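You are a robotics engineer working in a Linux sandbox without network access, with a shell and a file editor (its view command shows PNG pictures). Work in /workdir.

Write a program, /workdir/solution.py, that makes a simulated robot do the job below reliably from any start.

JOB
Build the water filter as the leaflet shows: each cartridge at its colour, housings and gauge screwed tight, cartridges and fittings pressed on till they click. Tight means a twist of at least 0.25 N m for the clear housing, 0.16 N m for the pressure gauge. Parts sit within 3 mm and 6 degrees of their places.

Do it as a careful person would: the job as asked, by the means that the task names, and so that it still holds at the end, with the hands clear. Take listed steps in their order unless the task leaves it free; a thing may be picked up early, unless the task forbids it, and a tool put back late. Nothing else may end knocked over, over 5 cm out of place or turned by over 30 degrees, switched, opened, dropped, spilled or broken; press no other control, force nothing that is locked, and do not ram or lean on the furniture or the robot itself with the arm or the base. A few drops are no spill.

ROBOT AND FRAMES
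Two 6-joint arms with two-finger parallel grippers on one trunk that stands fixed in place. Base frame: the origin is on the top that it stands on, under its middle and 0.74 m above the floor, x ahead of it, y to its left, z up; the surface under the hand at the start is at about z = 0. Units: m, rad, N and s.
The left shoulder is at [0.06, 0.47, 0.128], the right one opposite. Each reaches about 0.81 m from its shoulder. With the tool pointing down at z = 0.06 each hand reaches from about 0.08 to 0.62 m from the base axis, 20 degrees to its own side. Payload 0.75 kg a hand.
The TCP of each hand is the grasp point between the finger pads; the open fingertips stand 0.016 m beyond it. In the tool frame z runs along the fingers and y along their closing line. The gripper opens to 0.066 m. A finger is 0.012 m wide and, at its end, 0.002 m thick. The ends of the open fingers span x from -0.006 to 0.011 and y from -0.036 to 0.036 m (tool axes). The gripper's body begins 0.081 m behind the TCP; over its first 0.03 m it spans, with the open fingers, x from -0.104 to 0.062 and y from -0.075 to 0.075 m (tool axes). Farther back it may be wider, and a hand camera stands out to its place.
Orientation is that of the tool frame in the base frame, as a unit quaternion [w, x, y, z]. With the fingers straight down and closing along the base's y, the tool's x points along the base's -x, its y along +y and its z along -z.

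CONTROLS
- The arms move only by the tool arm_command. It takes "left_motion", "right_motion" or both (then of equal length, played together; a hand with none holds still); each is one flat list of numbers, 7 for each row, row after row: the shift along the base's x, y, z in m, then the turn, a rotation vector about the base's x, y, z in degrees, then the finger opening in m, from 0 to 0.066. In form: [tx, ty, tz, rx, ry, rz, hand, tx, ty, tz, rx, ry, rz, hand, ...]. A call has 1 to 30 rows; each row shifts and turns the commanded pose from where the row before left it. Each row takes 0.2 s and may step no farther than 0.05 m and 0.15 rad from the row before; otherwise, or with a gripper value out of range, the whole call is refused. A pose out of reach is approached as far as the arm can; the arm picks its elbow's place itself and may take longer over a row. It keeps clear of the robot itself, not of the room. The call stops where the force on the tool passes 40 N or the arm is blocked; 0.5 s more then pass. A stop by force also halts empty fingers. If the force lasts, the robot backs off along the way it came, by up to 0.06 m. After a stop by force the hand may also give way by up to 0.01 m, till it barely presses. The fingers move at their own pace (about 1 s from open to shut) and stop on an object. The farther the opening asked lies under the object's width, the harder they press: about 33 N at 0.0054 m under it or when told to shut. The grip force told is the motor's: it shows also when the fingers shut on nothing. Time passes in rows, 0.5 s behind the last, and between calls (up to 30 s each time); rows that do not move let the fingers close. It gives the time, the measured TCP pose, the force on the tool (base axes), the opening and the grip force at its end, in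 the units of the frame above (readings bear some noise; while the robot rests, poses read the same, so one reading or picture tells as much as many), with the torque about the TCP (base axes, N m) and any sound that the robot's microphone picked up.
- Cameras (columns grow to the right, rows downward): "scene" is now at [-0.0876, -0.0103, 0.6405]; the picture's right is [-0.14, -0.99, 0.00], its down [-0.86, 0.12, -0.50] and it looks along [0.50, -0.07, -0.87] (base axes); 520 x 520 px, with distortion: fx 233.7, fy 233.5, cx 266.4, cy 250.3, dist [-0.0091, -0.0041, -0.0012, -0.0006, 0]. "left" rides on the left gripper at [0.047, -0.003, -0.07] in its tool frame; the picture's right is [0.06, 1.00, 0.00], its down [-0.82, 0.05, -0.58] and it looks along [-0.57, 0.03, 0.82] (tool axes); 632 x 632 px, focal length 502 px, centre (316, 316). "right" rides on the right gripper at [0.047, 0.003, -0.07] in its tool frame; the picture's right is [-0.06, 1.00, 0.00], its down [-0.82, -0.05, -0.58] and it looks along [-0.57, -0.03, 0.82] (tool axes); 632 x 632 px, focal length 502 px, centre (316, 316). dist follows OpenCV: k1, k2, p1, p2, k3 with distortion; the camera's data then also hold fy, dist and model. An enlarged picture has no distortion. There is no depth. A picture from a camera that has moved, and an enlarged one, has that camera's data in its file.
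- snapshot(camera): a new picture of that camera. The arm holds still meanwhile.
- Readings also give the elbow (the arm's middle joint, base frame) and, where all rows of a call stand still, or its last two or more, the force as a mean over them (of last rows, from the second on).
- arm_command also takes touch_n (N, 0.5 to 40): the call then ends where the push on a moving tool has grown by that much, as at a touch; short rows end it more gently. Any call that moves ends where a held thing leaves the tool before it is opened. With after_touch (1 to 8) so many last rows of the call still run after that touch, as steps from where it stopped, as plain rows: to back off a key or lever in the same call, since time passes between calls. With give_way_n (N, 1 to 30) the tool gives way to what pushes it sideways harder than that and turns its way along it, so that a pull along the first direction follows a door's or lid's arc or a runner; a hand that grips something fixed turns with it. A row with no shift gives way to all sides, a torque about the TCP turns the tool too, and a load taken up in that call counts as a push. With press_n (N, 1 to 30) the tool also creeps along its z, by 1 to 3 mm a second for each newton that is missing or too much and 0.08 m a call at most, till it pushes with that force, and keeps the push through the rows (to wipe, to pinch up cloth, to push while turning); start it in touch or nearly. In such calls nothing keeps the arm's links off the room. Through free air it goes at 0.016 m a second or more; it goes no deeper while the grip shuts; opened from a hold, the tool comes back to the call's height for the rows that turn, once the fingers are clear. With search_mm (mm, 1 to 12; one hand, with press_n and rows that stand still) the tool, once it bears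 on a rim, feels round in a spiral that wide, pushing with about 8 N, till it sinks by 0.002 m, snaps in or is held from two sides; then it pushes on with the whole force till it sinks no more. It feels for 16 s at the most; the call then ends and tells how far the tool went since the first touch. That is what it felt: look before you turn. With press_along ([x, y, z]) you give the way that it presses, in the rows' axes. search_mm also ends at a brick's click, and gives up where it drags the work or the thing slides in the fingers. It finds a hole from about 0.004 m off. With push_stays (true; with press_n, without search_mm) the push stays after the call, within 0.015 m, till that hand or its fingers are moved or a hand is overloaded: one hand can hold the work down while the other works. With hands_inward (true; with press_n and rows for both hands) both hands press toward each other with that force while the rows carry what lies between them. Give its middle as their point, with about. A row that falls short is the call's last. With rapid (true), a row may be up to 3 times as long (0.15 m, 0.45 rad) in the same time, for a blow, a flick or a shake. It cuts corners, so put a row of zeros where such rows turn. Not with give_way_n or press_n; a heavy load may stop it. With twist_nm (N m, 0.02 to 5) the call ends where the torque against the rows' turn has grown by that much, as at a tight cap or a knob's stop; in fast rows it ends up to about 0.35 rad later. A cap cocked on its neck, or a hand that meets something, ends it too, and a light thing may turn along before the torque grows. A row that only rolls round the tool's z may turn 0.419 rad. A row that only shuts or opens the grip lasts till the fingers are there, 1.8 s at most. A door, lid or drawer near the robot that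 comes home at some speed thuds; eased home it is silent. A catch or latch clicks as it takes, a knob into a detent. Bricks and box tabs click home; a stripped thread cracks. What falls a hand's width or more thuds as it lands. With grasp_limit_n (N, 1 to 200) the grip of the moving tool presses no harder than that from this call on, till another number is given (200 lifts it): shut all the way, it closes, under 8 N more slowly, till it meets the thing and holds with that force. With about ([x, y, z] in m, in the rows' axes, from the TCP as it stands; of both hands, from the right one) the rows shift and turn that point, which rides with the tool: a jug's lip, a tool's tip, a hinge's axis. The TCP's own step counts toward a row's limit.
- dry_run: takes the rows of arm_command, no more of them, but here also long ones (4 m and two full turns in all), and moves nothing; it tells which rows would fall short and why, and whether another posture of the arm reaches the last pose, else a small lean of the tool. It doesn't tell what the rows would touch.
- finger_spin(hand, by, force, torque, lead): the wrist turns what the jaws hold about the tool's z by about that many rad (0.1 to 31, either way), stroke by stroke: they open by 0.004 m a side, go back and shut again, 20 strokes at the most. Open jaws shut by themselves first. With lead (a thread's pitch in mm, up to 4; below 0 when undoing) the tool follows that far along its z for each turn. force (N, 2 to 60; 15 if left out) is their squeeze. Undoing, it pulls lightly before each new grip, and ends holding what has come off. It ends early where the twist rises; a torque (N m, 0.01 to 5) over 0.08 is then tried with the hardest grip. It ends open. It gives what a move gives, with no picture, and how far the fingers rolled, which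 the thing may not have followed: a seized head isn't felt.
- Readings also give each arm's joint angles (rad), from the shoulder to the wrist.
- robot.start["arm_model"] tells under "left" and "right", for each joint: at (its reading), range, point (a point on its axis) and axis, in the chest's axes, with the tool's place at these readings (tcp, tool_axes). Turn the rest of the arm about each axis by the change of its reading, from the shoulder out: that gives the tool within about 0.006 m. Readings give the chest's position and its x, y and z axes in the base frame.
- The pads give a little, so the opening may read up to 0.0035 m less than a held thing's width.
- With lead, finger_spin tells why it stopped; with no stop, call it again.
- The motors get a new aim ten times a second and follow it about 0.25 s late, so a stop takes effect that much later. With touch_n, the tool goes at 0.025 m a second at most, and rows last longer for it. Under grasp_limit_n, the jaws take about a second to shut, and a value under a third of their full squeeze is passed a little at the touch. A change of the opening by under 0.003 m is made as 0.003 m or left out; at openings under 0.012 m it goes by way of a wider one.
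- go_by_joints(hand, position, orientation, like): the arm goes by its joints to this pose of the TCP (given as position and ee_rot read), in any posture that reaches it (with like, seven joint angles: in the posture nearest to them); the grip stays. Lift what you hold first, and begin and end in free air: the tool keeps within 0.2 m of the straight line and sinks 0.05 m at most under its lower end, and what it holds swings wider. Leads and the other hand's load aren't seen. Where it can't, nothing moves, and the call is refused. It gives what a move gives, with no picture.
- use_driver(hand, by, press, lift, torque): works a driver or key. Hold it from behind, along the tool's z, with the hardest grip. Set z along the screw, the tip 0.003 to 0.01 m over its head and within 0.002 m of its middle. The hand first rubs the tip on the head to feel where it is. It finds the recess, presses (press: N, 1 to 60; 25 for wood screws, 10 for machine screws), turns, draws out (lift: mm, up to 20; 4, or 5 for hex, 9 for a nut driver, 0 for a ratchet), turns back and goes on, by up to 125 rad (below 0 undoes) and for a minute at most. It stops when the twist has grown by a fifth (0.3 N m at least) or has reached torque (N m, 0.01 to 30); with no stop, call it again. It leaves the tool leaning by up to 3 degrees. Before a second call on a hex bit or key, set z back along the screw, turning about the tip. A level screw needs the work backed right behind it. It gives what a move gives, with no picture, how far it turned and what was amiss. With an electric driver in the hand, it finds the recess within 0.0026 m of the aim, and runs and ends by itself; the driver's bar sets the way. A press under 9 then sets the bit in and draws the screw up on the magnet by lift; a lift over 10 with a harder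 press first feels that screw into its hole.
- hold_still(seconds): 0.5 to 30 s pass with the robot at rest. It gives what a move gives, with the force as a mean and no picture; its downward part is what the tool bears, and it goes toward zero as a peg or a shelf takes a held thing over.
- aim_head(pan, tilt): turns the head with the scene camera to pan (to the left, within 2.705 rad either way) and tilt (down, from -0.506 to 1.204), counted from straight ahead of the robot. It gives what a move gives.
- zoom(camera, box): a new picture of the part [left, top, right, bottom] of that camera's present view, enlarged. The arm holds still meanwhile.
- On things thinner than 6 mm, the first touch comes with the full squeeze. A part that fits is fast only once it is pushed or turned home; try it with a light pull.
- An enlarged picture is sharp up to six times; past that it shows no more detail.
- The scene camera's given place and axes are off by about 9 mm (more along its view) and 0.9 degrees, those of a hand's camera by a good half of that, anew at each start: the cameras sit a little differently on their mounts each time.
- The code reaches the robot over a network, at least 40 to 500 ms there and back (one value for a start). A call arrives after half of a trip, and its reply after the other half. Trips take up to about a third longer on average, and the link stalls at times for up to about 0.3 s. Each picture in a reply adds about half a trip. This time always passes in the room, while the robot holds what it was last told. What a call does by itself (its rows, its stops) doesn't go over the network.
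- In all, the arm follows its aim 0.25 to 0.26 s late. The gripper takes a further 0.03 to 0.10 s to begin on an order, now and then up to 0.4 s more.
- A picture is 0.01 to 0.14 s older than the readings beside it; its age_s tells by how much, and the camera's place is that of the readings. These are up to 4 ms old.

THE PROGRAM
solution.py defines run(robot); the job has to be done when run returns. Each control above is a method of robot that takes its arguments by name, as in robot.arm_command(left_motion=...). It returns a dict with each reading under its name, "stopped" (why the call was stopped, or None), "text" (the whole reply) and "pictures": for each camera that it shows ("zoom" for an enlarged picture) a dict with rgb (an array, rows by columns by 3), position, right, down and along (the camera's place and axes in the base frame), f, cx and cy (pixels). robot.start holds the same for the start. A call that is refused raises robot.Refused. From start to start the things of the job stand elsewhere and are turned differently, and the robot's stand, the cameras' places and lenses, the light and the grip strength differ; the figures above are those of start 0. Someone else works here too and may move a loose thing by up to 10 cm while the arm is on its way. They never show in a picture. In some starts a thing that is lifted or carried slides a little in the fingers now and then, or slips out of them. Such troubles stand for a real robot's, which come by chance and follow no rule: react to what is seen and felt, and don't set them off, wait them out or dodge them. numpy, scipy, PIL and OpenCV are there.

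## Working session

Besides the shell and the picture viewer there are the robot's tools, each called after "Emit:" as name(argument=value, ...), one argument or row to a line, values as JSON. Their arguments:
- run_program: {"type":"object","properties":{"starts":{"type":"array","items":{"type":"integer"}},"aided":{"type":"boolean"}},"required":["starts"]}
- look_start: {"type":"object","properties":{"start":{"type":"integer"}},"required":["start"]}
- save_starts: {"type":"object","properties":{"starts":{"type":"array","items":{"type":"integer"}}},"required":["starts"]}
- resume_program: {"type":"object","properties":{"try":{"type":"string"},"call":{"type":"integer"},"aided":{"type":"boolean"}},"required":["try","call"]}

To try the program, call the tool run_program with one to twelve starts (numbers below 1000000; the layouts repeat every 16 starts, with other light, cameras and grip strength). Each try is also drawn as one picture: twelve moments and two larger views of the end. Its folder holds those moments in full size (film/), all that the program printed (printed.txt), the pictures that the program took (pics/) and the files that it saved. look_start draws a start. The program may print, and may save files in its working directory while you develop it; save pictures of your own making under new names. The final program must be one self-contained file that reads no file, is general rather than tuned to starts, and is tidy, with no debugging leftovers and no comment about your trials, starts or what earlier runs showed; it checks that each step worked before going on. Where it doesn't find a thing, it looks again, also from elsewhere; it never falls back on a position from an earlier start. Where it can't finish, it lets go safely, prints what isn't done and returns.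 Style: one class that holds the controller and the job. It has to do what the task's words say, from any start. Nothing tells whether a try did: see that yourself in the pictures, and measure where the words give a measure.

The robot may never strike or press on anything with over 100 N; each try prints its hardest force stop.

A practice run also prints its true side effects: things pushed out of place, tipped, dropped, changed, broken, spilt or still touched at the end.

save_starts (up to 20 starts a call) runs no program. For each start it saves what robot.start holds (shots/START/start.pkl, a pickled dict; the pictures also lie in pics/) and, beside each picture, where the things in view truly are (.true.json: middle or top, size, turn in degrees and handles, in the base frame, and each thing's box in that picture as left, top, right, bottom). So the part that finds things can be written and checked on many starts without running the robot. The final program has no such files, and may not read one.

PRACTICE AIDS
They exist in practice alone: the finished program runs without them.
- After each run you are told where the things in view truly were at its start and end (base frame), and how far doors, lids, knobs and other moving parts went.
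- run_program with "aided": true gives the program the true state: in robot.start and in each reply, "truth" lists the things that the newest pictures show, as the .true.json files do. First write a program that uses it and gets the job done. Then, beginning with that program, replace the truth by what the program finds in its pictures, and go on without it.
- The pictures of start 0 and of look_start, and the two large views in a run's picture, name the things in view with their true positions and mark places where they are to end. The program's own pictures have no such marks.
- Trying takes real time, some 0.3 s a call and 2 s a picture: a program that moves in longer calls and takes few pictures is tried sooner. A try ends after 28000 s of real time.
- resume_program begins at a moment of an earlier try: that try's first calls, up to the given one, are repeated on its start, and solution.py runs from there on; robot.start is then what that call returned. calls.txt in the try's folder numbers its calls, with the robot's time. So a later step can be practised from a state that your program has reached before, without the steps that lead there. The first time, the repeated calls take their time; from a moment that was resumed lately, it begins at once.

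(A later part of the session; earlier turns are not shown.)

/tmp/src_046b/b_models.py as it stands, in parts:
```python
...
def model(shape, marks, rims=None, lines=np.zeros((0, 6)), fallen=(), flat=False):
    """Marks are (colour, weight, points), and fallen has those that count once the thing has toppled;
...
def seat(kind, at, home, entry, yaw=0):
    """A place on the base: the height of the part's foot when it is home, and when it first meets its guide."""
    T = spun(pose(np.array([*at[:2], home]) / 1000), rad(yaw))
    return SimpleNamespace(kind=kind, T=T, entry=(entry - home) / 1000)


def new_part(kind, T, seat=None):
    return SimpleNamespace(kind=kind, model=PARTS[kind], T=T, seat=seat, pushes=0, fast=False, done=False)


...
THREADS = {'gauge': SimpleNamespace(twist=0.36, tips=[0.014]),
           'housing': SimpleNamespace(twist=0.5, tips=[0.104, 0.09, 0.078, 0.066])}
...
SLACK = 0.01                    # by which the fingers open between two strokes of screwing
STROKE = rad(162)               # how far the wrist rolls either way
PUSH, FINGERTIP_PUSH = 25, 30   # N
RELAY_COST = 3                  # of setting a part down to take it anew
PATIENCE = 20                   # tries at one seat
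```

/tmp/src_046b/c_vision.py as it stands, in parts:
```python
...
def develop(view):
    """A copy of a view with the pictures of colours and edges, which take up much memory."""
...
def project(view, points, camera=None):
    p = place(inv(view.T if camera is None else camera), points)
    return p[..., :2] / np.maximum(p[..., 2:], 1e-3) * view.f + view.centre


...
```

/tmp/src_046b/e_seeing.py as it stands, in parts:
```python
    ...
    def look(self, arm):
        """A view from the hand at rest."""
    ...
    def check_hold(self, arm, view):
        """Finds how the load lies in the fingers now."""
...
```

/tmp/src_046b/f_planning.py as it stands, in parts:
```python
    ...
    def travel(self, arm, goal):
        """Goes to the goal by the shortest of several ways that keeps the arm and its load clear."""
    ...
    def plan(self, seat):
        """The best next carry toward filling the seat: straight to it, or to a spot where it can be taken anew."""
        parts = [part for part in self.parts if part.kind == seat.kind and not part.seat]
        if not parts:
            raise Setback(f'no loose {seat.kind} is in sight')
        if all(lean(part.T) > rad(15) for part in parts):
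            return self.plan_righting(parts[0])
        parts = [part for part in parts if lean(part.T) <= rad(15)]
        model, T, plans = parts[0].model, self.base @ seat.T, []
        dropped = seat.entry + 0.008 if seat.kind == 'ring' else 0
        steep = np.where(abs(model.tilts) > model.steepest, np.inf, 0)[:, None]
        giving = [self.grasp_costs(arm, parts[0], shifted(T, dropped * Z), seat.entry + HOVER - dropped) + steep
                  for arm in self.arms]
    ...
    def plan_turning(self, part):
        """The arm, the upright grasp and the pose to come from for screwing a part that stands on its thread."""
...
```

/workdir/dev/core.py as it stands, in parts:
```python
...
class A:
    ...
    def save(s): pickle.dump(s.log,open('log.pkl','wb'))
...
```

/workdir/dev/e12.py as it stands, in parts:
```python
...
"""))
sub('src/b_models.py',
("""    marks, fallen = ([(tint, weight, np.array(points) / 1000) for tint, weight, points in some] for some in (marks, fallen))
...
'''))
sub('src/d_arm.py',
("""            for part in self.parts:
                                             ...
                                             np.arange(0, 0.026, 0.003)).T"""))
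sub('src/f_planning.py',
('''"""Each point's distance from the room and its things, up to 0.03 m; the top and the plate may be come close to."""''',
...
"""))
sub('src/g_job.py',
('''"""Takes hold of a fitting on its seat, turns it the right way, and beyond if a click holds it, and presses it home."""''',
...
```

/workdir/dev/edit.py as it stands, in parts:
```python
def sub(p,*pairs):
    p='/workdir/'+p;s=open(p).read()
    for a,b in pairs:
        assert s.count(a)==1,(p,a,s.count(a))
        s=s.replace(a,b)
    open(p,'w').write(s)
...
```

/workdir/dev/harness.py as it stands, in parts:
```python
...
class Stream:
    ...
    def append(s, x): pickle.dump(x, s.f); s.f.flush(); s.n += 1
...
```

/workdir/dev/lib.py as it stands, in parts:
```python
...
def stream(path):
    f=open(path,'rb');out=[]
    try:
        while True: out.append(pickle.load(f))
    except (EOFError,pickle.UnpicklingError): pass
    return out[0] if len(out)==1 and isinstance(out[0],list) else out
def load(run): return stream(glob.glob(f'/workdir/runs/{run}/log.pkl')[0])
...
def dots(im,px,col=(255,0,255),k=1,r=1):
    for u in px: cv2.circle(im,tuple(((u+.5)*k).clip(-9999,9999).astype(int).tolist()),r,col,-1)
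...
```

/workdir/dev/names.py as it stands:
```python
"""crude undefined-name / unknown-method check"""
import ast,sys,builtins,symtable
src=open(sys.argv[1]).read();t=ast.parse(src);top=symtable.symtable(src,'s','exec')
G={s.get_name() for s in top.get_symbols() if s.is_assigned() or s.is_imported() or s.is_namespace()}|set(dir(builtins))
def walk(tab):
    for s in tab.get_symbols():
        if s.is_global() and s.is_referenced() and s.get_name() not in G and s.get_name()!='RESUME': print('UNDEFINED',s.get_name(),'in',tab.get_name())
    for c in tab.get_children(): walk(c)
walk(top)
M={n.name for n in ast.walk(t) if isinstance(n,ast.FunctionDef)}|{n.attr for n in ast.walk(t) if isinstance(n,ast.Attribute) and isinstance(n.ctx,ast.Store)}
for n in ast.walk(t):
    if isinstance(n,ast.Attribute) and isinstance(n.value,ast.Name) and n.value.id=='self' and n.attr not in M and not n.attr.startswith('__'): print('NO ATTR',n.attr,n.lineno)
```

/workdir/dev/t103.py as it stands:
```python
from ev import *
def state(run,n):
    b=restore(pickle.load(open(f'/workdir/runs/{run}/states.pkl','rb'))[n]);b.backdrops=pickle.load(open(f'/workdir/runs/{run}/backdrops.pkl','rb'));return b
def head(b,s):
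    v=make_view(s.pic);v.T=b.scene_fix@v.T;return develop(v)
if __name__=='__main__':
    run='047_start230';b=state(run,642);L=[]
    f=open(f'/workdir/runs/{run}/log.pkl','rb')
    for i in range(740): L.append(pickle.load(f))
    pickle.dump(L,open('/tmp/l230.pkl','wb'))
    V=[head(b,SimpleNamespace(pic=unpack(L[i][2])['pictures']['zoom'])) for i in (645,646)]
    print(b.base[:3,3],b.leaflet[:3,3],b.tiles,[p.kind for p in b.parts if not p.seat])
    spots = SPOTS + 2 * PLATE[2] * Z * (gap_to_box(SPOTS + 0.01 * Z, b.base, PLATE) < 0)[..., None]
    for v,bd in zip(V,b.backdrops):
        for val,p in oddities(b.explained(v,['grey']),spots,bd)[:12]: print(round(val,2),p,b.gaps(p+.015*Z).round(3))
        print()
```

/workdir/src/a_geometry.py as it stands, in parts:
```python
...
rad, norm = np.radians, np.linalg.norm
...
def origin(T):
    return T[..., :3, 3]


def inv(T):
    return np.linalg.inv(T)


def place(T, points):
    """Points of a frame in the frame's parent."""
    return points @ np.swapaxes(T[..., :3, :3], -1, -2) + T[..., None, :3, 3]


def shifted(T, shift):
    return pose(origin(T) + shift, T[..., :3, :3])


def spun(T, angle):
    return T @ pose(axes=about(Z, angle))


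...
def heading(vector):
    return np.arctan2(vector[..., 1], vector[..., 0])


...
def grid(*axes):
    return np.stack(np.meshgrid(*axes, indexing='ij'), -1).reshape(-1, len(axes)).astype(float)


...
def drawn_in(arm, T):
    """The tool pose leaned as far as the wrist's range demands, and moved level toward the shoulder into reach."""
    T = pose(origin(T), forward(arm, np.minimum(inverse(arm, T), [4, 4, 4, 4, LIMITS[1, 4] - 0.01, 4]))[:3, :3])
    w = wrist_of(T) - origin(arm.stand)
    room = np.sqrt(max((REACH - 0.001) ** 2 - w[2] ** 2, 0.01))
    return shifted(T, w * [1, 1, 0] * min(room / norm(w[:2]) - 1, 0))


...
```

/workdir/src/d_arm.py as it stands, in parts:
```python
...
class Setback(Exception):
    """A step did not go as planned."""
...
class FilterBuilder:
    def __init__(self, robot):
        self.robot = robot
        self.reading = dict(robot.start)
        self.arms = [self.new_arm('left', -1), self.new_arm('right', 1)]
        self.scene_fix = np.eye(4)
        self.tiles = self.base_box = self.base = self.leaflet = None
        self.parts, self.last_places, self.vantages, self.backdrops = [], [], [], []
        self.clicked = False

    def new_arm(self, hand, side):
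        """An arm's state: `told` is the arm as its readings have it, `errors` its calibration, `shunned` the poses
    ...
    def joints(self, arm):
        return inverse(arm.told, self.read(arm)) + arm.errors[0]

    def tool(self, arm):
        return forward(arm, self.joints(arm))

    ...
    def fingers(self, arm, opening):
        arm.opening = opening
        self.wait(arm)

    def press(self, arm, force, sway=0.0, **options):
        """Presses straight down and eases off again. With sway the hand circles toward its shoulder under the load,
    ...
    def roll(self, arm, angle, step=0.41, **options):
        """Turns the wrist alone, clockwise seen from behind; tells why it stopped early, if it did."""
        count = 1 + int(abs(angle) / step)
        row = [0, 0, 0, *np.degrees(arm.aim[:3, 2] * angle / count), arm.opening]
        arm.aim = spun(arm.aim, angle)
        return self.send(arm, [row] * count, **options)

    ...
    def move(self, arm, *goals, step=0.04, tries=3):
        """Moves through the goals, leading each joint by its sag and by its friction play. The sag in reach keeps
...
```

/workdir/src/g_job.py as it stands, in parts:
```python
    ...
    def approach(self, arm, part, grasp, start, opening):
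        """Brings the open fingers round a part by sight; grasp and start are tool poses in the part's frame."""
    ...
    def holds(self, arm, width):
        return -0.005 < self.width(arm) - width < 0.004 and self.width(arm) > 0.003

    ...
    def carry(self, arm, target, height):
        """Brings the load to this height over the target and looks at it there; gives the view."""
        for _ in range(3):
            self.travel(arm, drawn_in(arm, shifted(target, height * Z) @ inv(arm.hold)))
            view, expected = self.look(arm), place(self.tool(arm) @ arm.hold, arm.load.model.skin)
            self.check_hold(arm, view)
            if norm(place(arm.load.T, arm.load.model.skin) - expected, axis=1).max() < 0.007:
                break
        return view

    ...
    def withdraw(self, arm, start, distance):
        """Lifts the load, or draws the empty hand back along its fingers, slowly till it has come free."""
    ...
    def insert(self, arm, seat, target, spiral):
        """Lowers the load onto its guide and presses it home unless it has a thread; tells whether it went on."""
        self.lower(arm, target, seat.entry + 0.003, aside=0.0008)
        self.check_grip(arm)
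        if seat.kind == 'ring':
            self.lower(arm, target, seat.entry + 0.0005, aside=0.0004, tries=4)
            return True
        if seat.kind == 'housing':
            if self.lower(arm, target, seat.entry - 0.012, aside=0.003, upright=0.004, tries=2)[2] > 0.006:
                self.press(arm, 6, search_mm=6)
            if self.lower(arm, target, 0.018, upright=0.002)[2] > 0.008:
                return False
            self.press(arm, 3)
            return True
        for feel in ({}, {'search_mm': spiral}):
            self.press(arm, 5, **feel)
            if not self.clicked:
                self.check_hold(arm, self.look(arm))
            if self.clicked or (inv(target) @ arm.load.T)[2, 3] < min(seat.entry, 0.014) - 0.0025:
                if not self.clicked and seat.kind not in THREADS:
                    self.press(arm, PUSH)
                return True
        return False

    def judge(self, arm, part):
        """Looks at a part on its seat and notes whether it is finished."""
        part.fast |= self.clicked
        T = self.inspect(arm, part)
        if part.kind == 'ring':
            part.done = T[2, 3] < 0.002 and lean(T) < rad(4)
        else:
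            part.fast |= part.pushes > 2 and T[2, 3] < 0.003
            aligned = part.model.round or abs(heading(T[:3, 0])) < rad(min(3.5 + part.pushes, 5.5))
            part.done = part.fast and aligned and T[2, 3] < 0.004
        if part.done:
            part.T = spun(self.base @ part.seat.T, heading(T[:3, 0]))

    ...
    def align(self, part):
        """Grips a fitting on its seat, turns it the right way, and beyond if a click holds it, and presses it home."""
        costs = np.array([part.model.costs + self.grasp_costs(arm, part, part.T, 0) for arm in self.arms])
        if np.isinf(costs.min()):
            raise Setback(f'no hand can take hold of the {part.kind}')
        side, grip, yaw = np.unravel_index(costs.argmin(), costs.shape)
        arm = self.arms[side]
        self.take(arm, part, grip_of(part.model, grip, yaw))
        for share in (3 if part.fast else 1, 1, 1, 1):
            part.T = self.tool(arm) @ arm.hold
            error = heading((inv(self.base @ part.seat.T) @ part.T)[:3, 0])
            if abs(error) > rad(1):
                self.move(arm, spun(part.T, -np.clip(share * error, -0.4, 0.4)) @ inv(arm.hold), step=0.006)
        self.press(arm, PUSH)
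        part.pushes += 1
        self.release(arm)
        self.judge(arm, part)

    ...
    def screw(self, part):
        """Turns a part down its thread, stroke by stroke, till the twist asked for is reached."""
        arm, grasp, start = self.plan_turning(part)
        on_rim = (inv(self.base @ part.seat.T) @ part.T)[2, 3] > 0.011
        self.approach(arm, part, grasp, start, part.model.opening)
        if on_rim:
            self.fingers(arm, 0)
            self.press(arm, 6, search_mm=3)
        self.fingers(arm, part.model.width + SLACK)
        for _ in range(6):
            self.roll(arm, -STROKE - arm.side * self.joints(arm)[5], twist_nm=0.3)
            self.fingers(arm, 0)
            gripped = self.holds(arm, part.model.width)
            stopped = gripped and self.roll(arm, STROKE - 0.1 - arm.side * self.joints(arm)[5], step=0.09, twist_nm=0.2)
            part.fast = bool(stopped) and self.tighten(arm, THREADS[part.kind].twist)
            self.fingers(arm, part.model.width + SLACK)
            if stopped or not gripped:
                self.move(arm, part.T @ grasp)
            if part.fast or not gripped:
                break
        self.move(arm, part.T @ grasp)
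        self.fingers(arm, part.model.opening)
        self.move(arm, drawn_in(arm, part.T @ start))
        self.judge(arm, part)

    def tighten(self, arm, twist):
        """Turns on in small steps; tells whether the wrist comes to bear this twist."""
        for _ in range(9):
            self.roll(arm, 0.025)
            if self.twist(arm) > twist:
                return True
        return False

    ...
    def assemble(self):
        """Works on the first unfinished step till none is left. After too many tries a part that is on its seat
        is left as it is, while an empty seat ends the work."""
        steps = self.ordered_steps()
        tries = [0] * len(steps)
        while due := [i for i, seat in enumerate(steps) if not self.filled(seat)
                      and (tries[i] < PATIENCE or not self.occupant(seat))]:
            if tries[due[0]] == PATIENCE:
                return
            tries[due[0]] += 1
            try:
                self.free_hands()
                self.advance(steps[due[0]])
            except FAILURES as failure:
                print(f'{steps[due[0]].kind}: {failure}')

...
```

```bash
cd /workdir; python - <<'E'
import sys; sys.path.insert(0,'dev')
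from edit import *
sub('src/g_job.py',
('''            self.travel(arm, drawn_in(arm, shifted(target, height * Z) @ inv(arm.hold)))
            view, expected = self.look(arm), place(self.tool(arm) @ arm.hold, arm.load.model.skin)
            self.check_hold(arm, view)
            if norm(place(arm.load.T, arm.load.model.skin) - expected, axis=1).max() < 0.007:
                break
''','''            goal = drawn_in(arm, shifted(target, height * Z) @ inv(arm.hold))
            self.travel(arm, goal)
            view, expected = self.look(arm), place(self.tool(arm) @ arm.hold, arm.load.model.skin)
            self.check_hold(arm, view)
            slid = norm(place(arm.load.T, arm.load.model.skin) - expected, axis=1).max() > 0.007
            if not slid and (self.tool(arm) - goal)[2, 3] > -0.009:
                break
'''),
('''        """Lowers the load onto its guide and presses it home unless it has a thread; tells whether it went on."""''',
'''        """Lowers the load onto its guide and tells whether it went on. Push fits are pressed home at once, but
        for the spout, which may have turned in the fingers and cannot be turned back once it has clicked."""'''),
('''                if not self.clicked and seat.kind not in THREADS:''','''                if not self.clicked and seat.kind not in ('spout', *THREADS):'''),
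('''            part.fast |= part.pushes > 2 and T[2, 3] < 0.003
            aligned = part.model.round or abs(heading(T[:3, 0])) < rad(min(3.5 + part.pushes, 5.5))''',
'''            part.fast |= part.pushes > 5 and T[2, 3] < 0.003
            aligned = part.model.round or abs(heading(T[:3, 0])) < rad(4.5 if part.pushes else 3.5)'''),
('''        """Grips a fitting on its seat, turns it the right way, and beyond if a click holds it, and presses it home."""''',
'''        """Grips a fitting on its seat, turns it the right way, and beyond if a click holds it, and presses it home.
        A loose one that needed much turning is first looked at again."""'''),
('''        for share in (3 if part.fast else 1, 1, 1, 1):
            part.T = self.tool(arm) @ arm.hold
            error = heading((inv(self.base @ part.seat.T) @ part.T)[:3, 0])
            if abs(error) > rad(1):
                self.move(arm, spun(part.T, -np.clip(share * error, -0.4, 0.4)) @ inv(arm.hold), step=0.006)
        self.press(arm, PUSH)
        part.pushes += 1
''','''        errors = []
        for share in (3 if part.fast else 1, 1, 1, 1):
            part.T = self.tool(arm) @ arm.hold
            errors.append(error := heading((inv(self.base @ part.seat.T) @ part.T)[:3, 0]))
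            if abs(error) > rad(1):
                self.move(arm, spun(part.T, -np.clip(share * error, -0.4, 0.4)) @ inv(arm.hold), step=0.006)
        part.coaxed = abs(errors[0]) > rad(2.5) and not (part.fast or part.coaxed)
        if not part.coaxed:
            self.press(arm, PUSH)
            part.pushes += 1
'''),
('''        """Turns a part down its thread, stroke by stroke, till the twist asked for is reached."""
        arm, grasp, start = self.plan_turning(part)
        on_rim = (inv(self.base @ part.seat.T) @ part.T)[2, 3] > 0.011
        self.approach(arm, part, grasp, start, part.model.opening)
        if on_rim:
            self.fingers(arm, 0)
            self.press(arm, 6, search_mm=3)
        self.fingers(arm, part.model.width + SLACK)
        for _ in range(6):
            self.roll(arm, -STROKE - arm.side * self.joints(arm)[5], twist_nm=0.3)
            self.fingers(arm, 0)
            gripped = self.holds(arm, part.model.width)
            stopped = gripped and self.roll(arm, STROKE - 0.1 - arm.side * self.joints(arm)[5], step=0.09, twist_nm=0.2)
            part.fast = bool(stopped) and self.tighten(arm, THREADS[part.kind].twist)
            self.fingers(arm, part.model.width + SLACK)
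            if stopped or not gripped:
                self.move(arm, part.T @ grasp)
            if part.fast or not gripped:
                break
        self.move(arm, part.T @ grasp)
        self.fingers(arm, part.model.opening)
        self.move(arm, drawn_in(arm, part.T @ start))
        self.judge(arm, part)
''','''        """Screws a part tight, or first feels it onto its thread if it stands on the rim."""
        arm, grasp, start = self.plan_turning(part)
        on_rim = (inv(self.base @ part.seat.T) @ part.T)[2, 3] > 0.011
        self.approach(arm, part, grasp, start, part.model.opening)
        part.coaxed = on_rim and not part.coaxed
        if part.coaxed:
            self.fingers(arm, 0)
            self.press(arm, 6, search_mm=3)
        in_hand = part.coaxed or self.turn_down(arm, part, part.T @ grasp)
        self.fingers(arm, part.model.opening)
        if not in_hand:
            self.withdraw(arm, self.tool(arm), norm(origin(start - grasp)) + 0.01)
            raise Setback(f'the fingers have lost their place round the {part.kind}')
        self.move(arm, drawn_in(arm, part.T @ start))
        self.judge(arm, part)

    def turn_down(self, arm, part, grasp):
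        """Turns a part stroke by stroke till it is tight; tells whether the fingers have stayed round it."""
        self.fingers(arm, part.model.width + SLACK)
        for _ in range(6):
            self.roll(arm, -STROKE - arm.side * self.joints(arm)[5], twist_nm=0.3)
            if norm((self.tool(arm) - grasp)[:2, 3]) > 0.012:
                return False
            self.fingers(arm, 0)
            if not self.holds(arm, part.model.width):
                return False
            stopped = self.roll(arm, STROKE - 0.1 - arm.side * self.joints(arm)[5], step=0.09, twist_nm=0.2)
            part.fast = bool(stopped) and self.tighten(arm, THREADS[part.kind].twist)
            self.fingers(arm, part.model.width + SLACK)
            if part.fast:
                break
            if stopped:
                self.move(arm, grasp)
        self.move(arm, grasp)
        return True
'''),
('''        """Works on the first unfinished step till none is left. After too many tries a part that is on its seat
        is left as it is, while an empty seat ends the work."""''','''        """Works on the first unfinished step till none is left. After too many tries a part that is on its seat
        is left as it is, while an empty seat or a part that cannot be found ends the work."""'''),
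('''            if tries[due[0]] == PATIENCE:''','''            if tries[due[0]] == PATIENCE or self.vain_searches == SEARCHES:'''))
sub('src/b_models.py',('''seat=seat, pushes=0, fast=False, done=False)''','''seat=seat, pushes=0, coaxed=False, fast=False, done=False)'''),
('''def new_part(kind, T, seat=None):
''','''def new_part(kind, T, seat=None):
    """A part's state: `coaxed` if the last try only set it right on its seat, `fast` once clicked or tight."""
'''),
('''PATIENCE = 20                   # tries at one seat''','''PATIENCE = 20                   # tries at one seat
SEARCHES = 4                    # of the whole top, for one that is lost'''))
sub('src/d_arm.py',('''        self.clicked = False

''','''        self.clicked, self.vain_searches = False, 0

'''))
sub('src/f_planning.py',('''        if not parts:
            raise Setback(f'no loose {seat.kind} is in sight')''','''        self.vain_searches = 0 if parts else self.vain_searches + 1
        if not parts:
            raise Setback(f'no loose {seat.kind} is in sight')'''))
E
cat > dev/t104.py <<'E'
from lib import *
# how far the hand drifts sideways over the back-rolls of screwing
out=[]
for run in sorted(glob.glob('/workdir/runs/046_*'))[:6]:
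    L=stream(run+'/log.pkl');st=dict(L[0][2]);first=None;last=-9
    for i,(n,kw,r) in enumerate(L[1:],1):
        if isinstance(r,str): continue
        if kw.get('twist_nm')==.3:
            h='left' if 'left_motion' in kw else 'right'
            if i-last>14: first=np.array(st[h+'_position'])
            last=i;out.append((run[-3:],i,round(1e3*norm((np.array(r[h+'_position'])-first)[:2]),1),bool(r['stopped'])))
        st.update(r)
print(len(out),sorted(out,key=lambda o:-o[2])[:12])
E
cd dev; python t104.py; python - <<'E'
from t103 import *
# sill and wall as the head sees them
for run,n in(('047_start230',642),('047_start225',670),('046_start216',277),('046_start213',None)):
    S=pickle.load(open(f'/workdir/runs/{run}/states.pkl','rb'));b=state(run,n or min(S));v=develop(b.backdrops[1])
    im=v.rgb.copy()
    for x,z,c in((.206,0,(255,0,0)),(.17,.1,(0,255,0)),(.17,.13,(0,0,255)),(.206,.07,(255,0,255))):
        dots(im,project(v,place(b.leaflet,grid([x],np.arange(-.6,0,.01),[z]))),c)
    print(run,b.leaflet[:2,3],b.base[:2,3]); globals().setdefault('ims',[]).append(im[:len(im)//3])
Image.fromarray(np.vstack([np.hstack(ims[:2]),np.hstack(ims[2:])])).save('a.png')
E
```

```text
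82 [('210', 139, np.float64(4.5), False), ('210', 151, np.float64(4.1), False), ('210', 145, np.float64(4.0), False), ('210', 133, np.float64(3.6), False), ('214', 148, np.float64(3.6), False), ('215', 134, np.float64(3.5), False), ('215', 146, np.float64(3.5), False), ('213', 144, np.float64(3.3), False), ('214', 160, np.float64(3.3), False), ('213', 138, np.float64(3.2), False), ('213', 150, np.float64(3.2), False), ('214', 154, np.float64(3.2), False)]
047_start230 [0.4442 0.1305] [0.273  0.0027]
047_start225 [0.4976 0.1293] [0.3282 0.0145]
046_start216 [0.532  0.1439] [ 0.3712 -0.0008]
046_start213 [0.4818 0.0409] [ 0.3068 -0.0681]
```

View /workdir/dev/a.png

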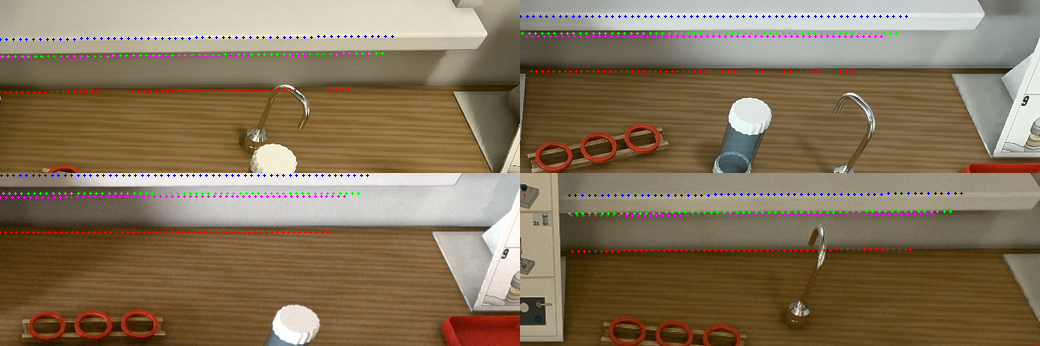

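```bash
cd /workdir; wc -l src/*.py; cat dev/mk.sh; cat dev/harness.py
```

```text
   233 src/a_geometry.py
   219 src/b_models.py
   350 src/c_vision.py
   156 src/d_arm.py
   393 src/e_seeing.py
   212 src/f_planning.py
   338 src/g_job.py
  1901 total
#!/bin/bash
# mk.sh [extra python lines] [experiment file] -> dev solution with harness
cd /workdir; (cat src/*.py; echo; echo "$1"; cat dev/harness.py; [ -n "$2" ] && cat "$2") > solution.py; mkdir -p /tmp/chk; cd /tmp/chk; python /workdir/solution.py && python /workdir/dev/names.py /workdir/solution.py && wc -l /workdir/solution.py


import pickle, time, traceback, os, copy
np.set_printoptions(precision=4, suppress=True, linewidth=150)
class Stream:
    def __init__(s, name): s.f = open(name, 'wb'); s.n = 0
    def append(s, x): pickle.dump(x, s.f); s.f.flush(); s.n += 1
    def __len__(s): return s.n
class Recorder:
    def __init__(s, robot): s._r = robot; s.log = Stream('log.pkl'); s.start = robot.start; s.Refused = robot.Refused; s.log.append(('start', {}, s.pack(robot.start))); s.truth = robot.start.get('truth')
    def pack(s, r):
        d = dict(r); d['pictures'] = {c: dict(p, rgb=cv2.imencode('.png', p['rgb'])[1]) for c, p in r.get('pictures', {}).items()}; return d
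    def __getattr__(s, name):
        def f(**kw):
            try: r = getattr(s._r, name)(**kw)
            except s.Refused as e: s.log.append((name, kw, str(e))); raise
            s.log.append((name, kw, s.pack(r)))
            if r.get('pictures'): s.truth = r.get('truth')
            h = [l for l in r['text'].split('\n') if l.startswith(('heard', 'stopped', 'fingers rolled')) or 'first touch' in l or 'out of reach' in l]
            if h: LOG('   ', name[:4], '|'.join(x.replace('stopped in row', 'row').replace('tool went since the first touch', 'went')[:95] for x in h))
            return r
        return f
_TR = open('trace.txt', 'w'); _S = SimpleNamespace(rec=None, states={}, off=0)
def LOG(*a): print(len(_S.rec.log) - 1 + _S.off, *a, file=_TR, flush=True)
_NAME = {'gauge': 'pressure gauge', 'knob': 'blue knob', 'wheel': 'yellow month wheel', 'elbow': 'inlet elbow', 'ring': 'red seal ring', 'housing': 'clear housing', 'spout': 'swan neck spout'}
def mm(v): return '[' + ' '.join('%.1f' % (1000 * x) for x in v) + ']'
def terr(b, part, T=None):
    T = part.T if T is None else T
    B = pose([min((.265, .315, .365), key=lambda x: abs(x - _S.B0[0, 3])), min((0, -.05), key=lambda y: abs(y - _S.B0[1, 3])), 0]); T = B @ inv(_S.B0) @ T
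    c = place(T, np.array([{'elbow': .0075, 'spout': .0255}.get(part.kind, 0), 0, part.model.skin[:, 2].max() / 2 + .0003 * (part.kind == 'ring')]))[0]
    L = [t for t in _S.rec.truth or [] if t['name'] == _NAME.get(part.kind, part.kind)]
    if not L: return f'at{mm(c)} lean{np.degrees(lean(T)):.0f}'
    t = min(L, key=lambda t: norm(c - t['centre']))
    return f"err{mm(c - t['centre'])} lean{np.degrees(lean(T)):.0f}/{t.get('tilt')}" + ('' if part.model.round else f" dyaw{(np.degrees(heading(T[:3, 0])) - t['yaw'] + (180 if part.kind == 'spout' else 0)) % 360 - 180:.1f}")
def traced(name, fmt):
    f = getattr(FilterBuilder, name)
    def g(self, *a, **k):
        _S.q = []; r = f(self, *a, **k)
        try: LOG(' ', name, fmt(self, r, *a, **k), *['q%.2f' % q for q in _S.q[-1:]])
        except Exception as e: LOG(name, 'fmt failed', repr(e))
        return r
    setattr(FilterBuilder, name, g)
def _q(f):
    def g(*a, **k): r = f(*a, **k); _S.q.append(r[1]); return r
    return g
_S.q = []; search = _q(search); fit = _q(fit); _S.events = Stream('events.pkl')
traced('locate', lambda b, r, v, p: terr(b, p))
traced('check_hold', lambda b, r, a, v: terr(b, a.load) + f' w{b.width(a):.4f}')
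traced('base_in', lambda b, r, v: mm(origin(r) - origin(_S.B0)))
traced('find_base', lambda b, r: setattr(_S, 'B0', b.base) or '')
traced('inspect', lambda b, r, a, p: f'rel{mm(origin(r))} ' + terr(b, p) + ('' if p.model.round else f' yaw{np.degrees(heading(r[:3, 0])):.1f}'))
traced('settle', lambda b, r, *a, **k: mm(r))
traced('plan', lambda b, p, s: f"{p.arm.hand} {s.kind} at {p.part.T[:2, 3].round(3)} tilt{np.degrees(np.pi - lean(p.part.T @ p.grip.T)):.0f} c{p.cost:.1f} {'seat' if p.seat else f'relay{p.target[:2, 3].round(2)} L{np.degrees(lean(p.part.T)):.0f}>{np.degrees(lean(p.target)):.0f} t{np.degrees(np.pi - lean(p.target @ p.grip.T)):.0f}'}")
_ex = FilterBuilder.examine
def _examine(self, near, doubtful=None):
    old = list(self.parts); _ex(self, near, doubtful)
    LOG('  examine', near[:2].round(2), doubtful.kind if doubtful else '', [p.kind + ' ' + terr(self, p) + ' seat' * bool(p.seat) for p in self.parts if not any(p is o for o in old)])
FilterBuilder.examine = _examine
traced('calibrate', lambda b, r, a: f'{a.hand} {np.degrees(a.errors[0]).round(1)} {mm(a.errors[1, :3])} {mm(a.errors[2, :3])}')
traced('survey', lambda b, r, *a: f'missing {b.missing()}')
traced('follow_base', lambda b, r: mm(origin(b.base) - origin(_S.B0)))
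traced('tighten', lambda b, r, a, t: f'{r} {b.twist(a):.2f}')
def _dump(self):
    d = {k: v for k, v in self.__dict__.items() if k not in ('robot', 'reading', 'parts', 'arms', 'backdrops')}
    d['backdrops'] = []
    d['parts'] = [dict(vars(p), model=None, seat=None if p.seat is None else [s is p.seat for s in STEPS].index(True)) for p in self.parts]
    d['arms'] = [SimpleNamespace(**dict(vars(a), load=None if a.load is None else [p is a.load for p in self.parts].index(True))) for a in self.arms]
    d['B0'] = _S.B0
    return pickle.dumps(d)
def _evented(name):
    f = getattr(FilterBuilder, name)
    def g(self, *a):
        part = [i for i, p in enumerate(self.parts) for x in a if x is p]
        _S.events.append((name, len(_S.rec.log) - 1 + 2 * (name == 'inspect'), part[0] if part else None, _dump(self)))
        return f(self, *a)
    setattr(FilterBuilder, name, g)
for _n in ('locate', 'check_hold', 'inspect', 'base_in', 'identify'): _evented(_n)
_adv = FilterBuilder.advance
def _advance(self, seat):
    _S.states[len(_S.rec.log) - 1 + _S.off] = _dump(self)
    pickle.dump(_S.states, open('states.pkl', 'wb'))
    if len(_S.states) == 1: pickle.dump(self.backdrops, open('backdrops.pkl', 'wb'))
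    LOG('==', seat.kind, 't%.0f cpu%.0f' % (self.reading['t'], time.process_time()))
    try: _adv(self, seat)
    except Setback as e: LOG('SETBACK', e); raise
FilterBuilder.advance = _advance
if 'RESUME' in globals():
    def _prepare(self):
        d = pickle.loads(pickle.load(open(f'/workdir/runs/{RESUME[0]}/states.pkl', 'rb'))[RESUME[1]]); _S.off = RESUME[1]
        d['parts'] = [SimpleNamespace(**dict(p, model=PARTS[p['kind']], seat=None if p['seat'] is None else STEPS[p['seat']])) for p in d['parts']]
        self.__dict__.update(d); _S.B0 = d['B0']; self.backdrops = pickle.load(open(f'/workdir/runs/{RESUME[0]}/backdrops.pkl', 'rb'))
    FilterBuilder.prepare = _prepare
_run = run
def run(robot):
    _S.rec = rec = Recorder(robot); t = time.process_time()
    try: _run(rec)
    except Exception: print(traceback.format_exc()[-700:])
```

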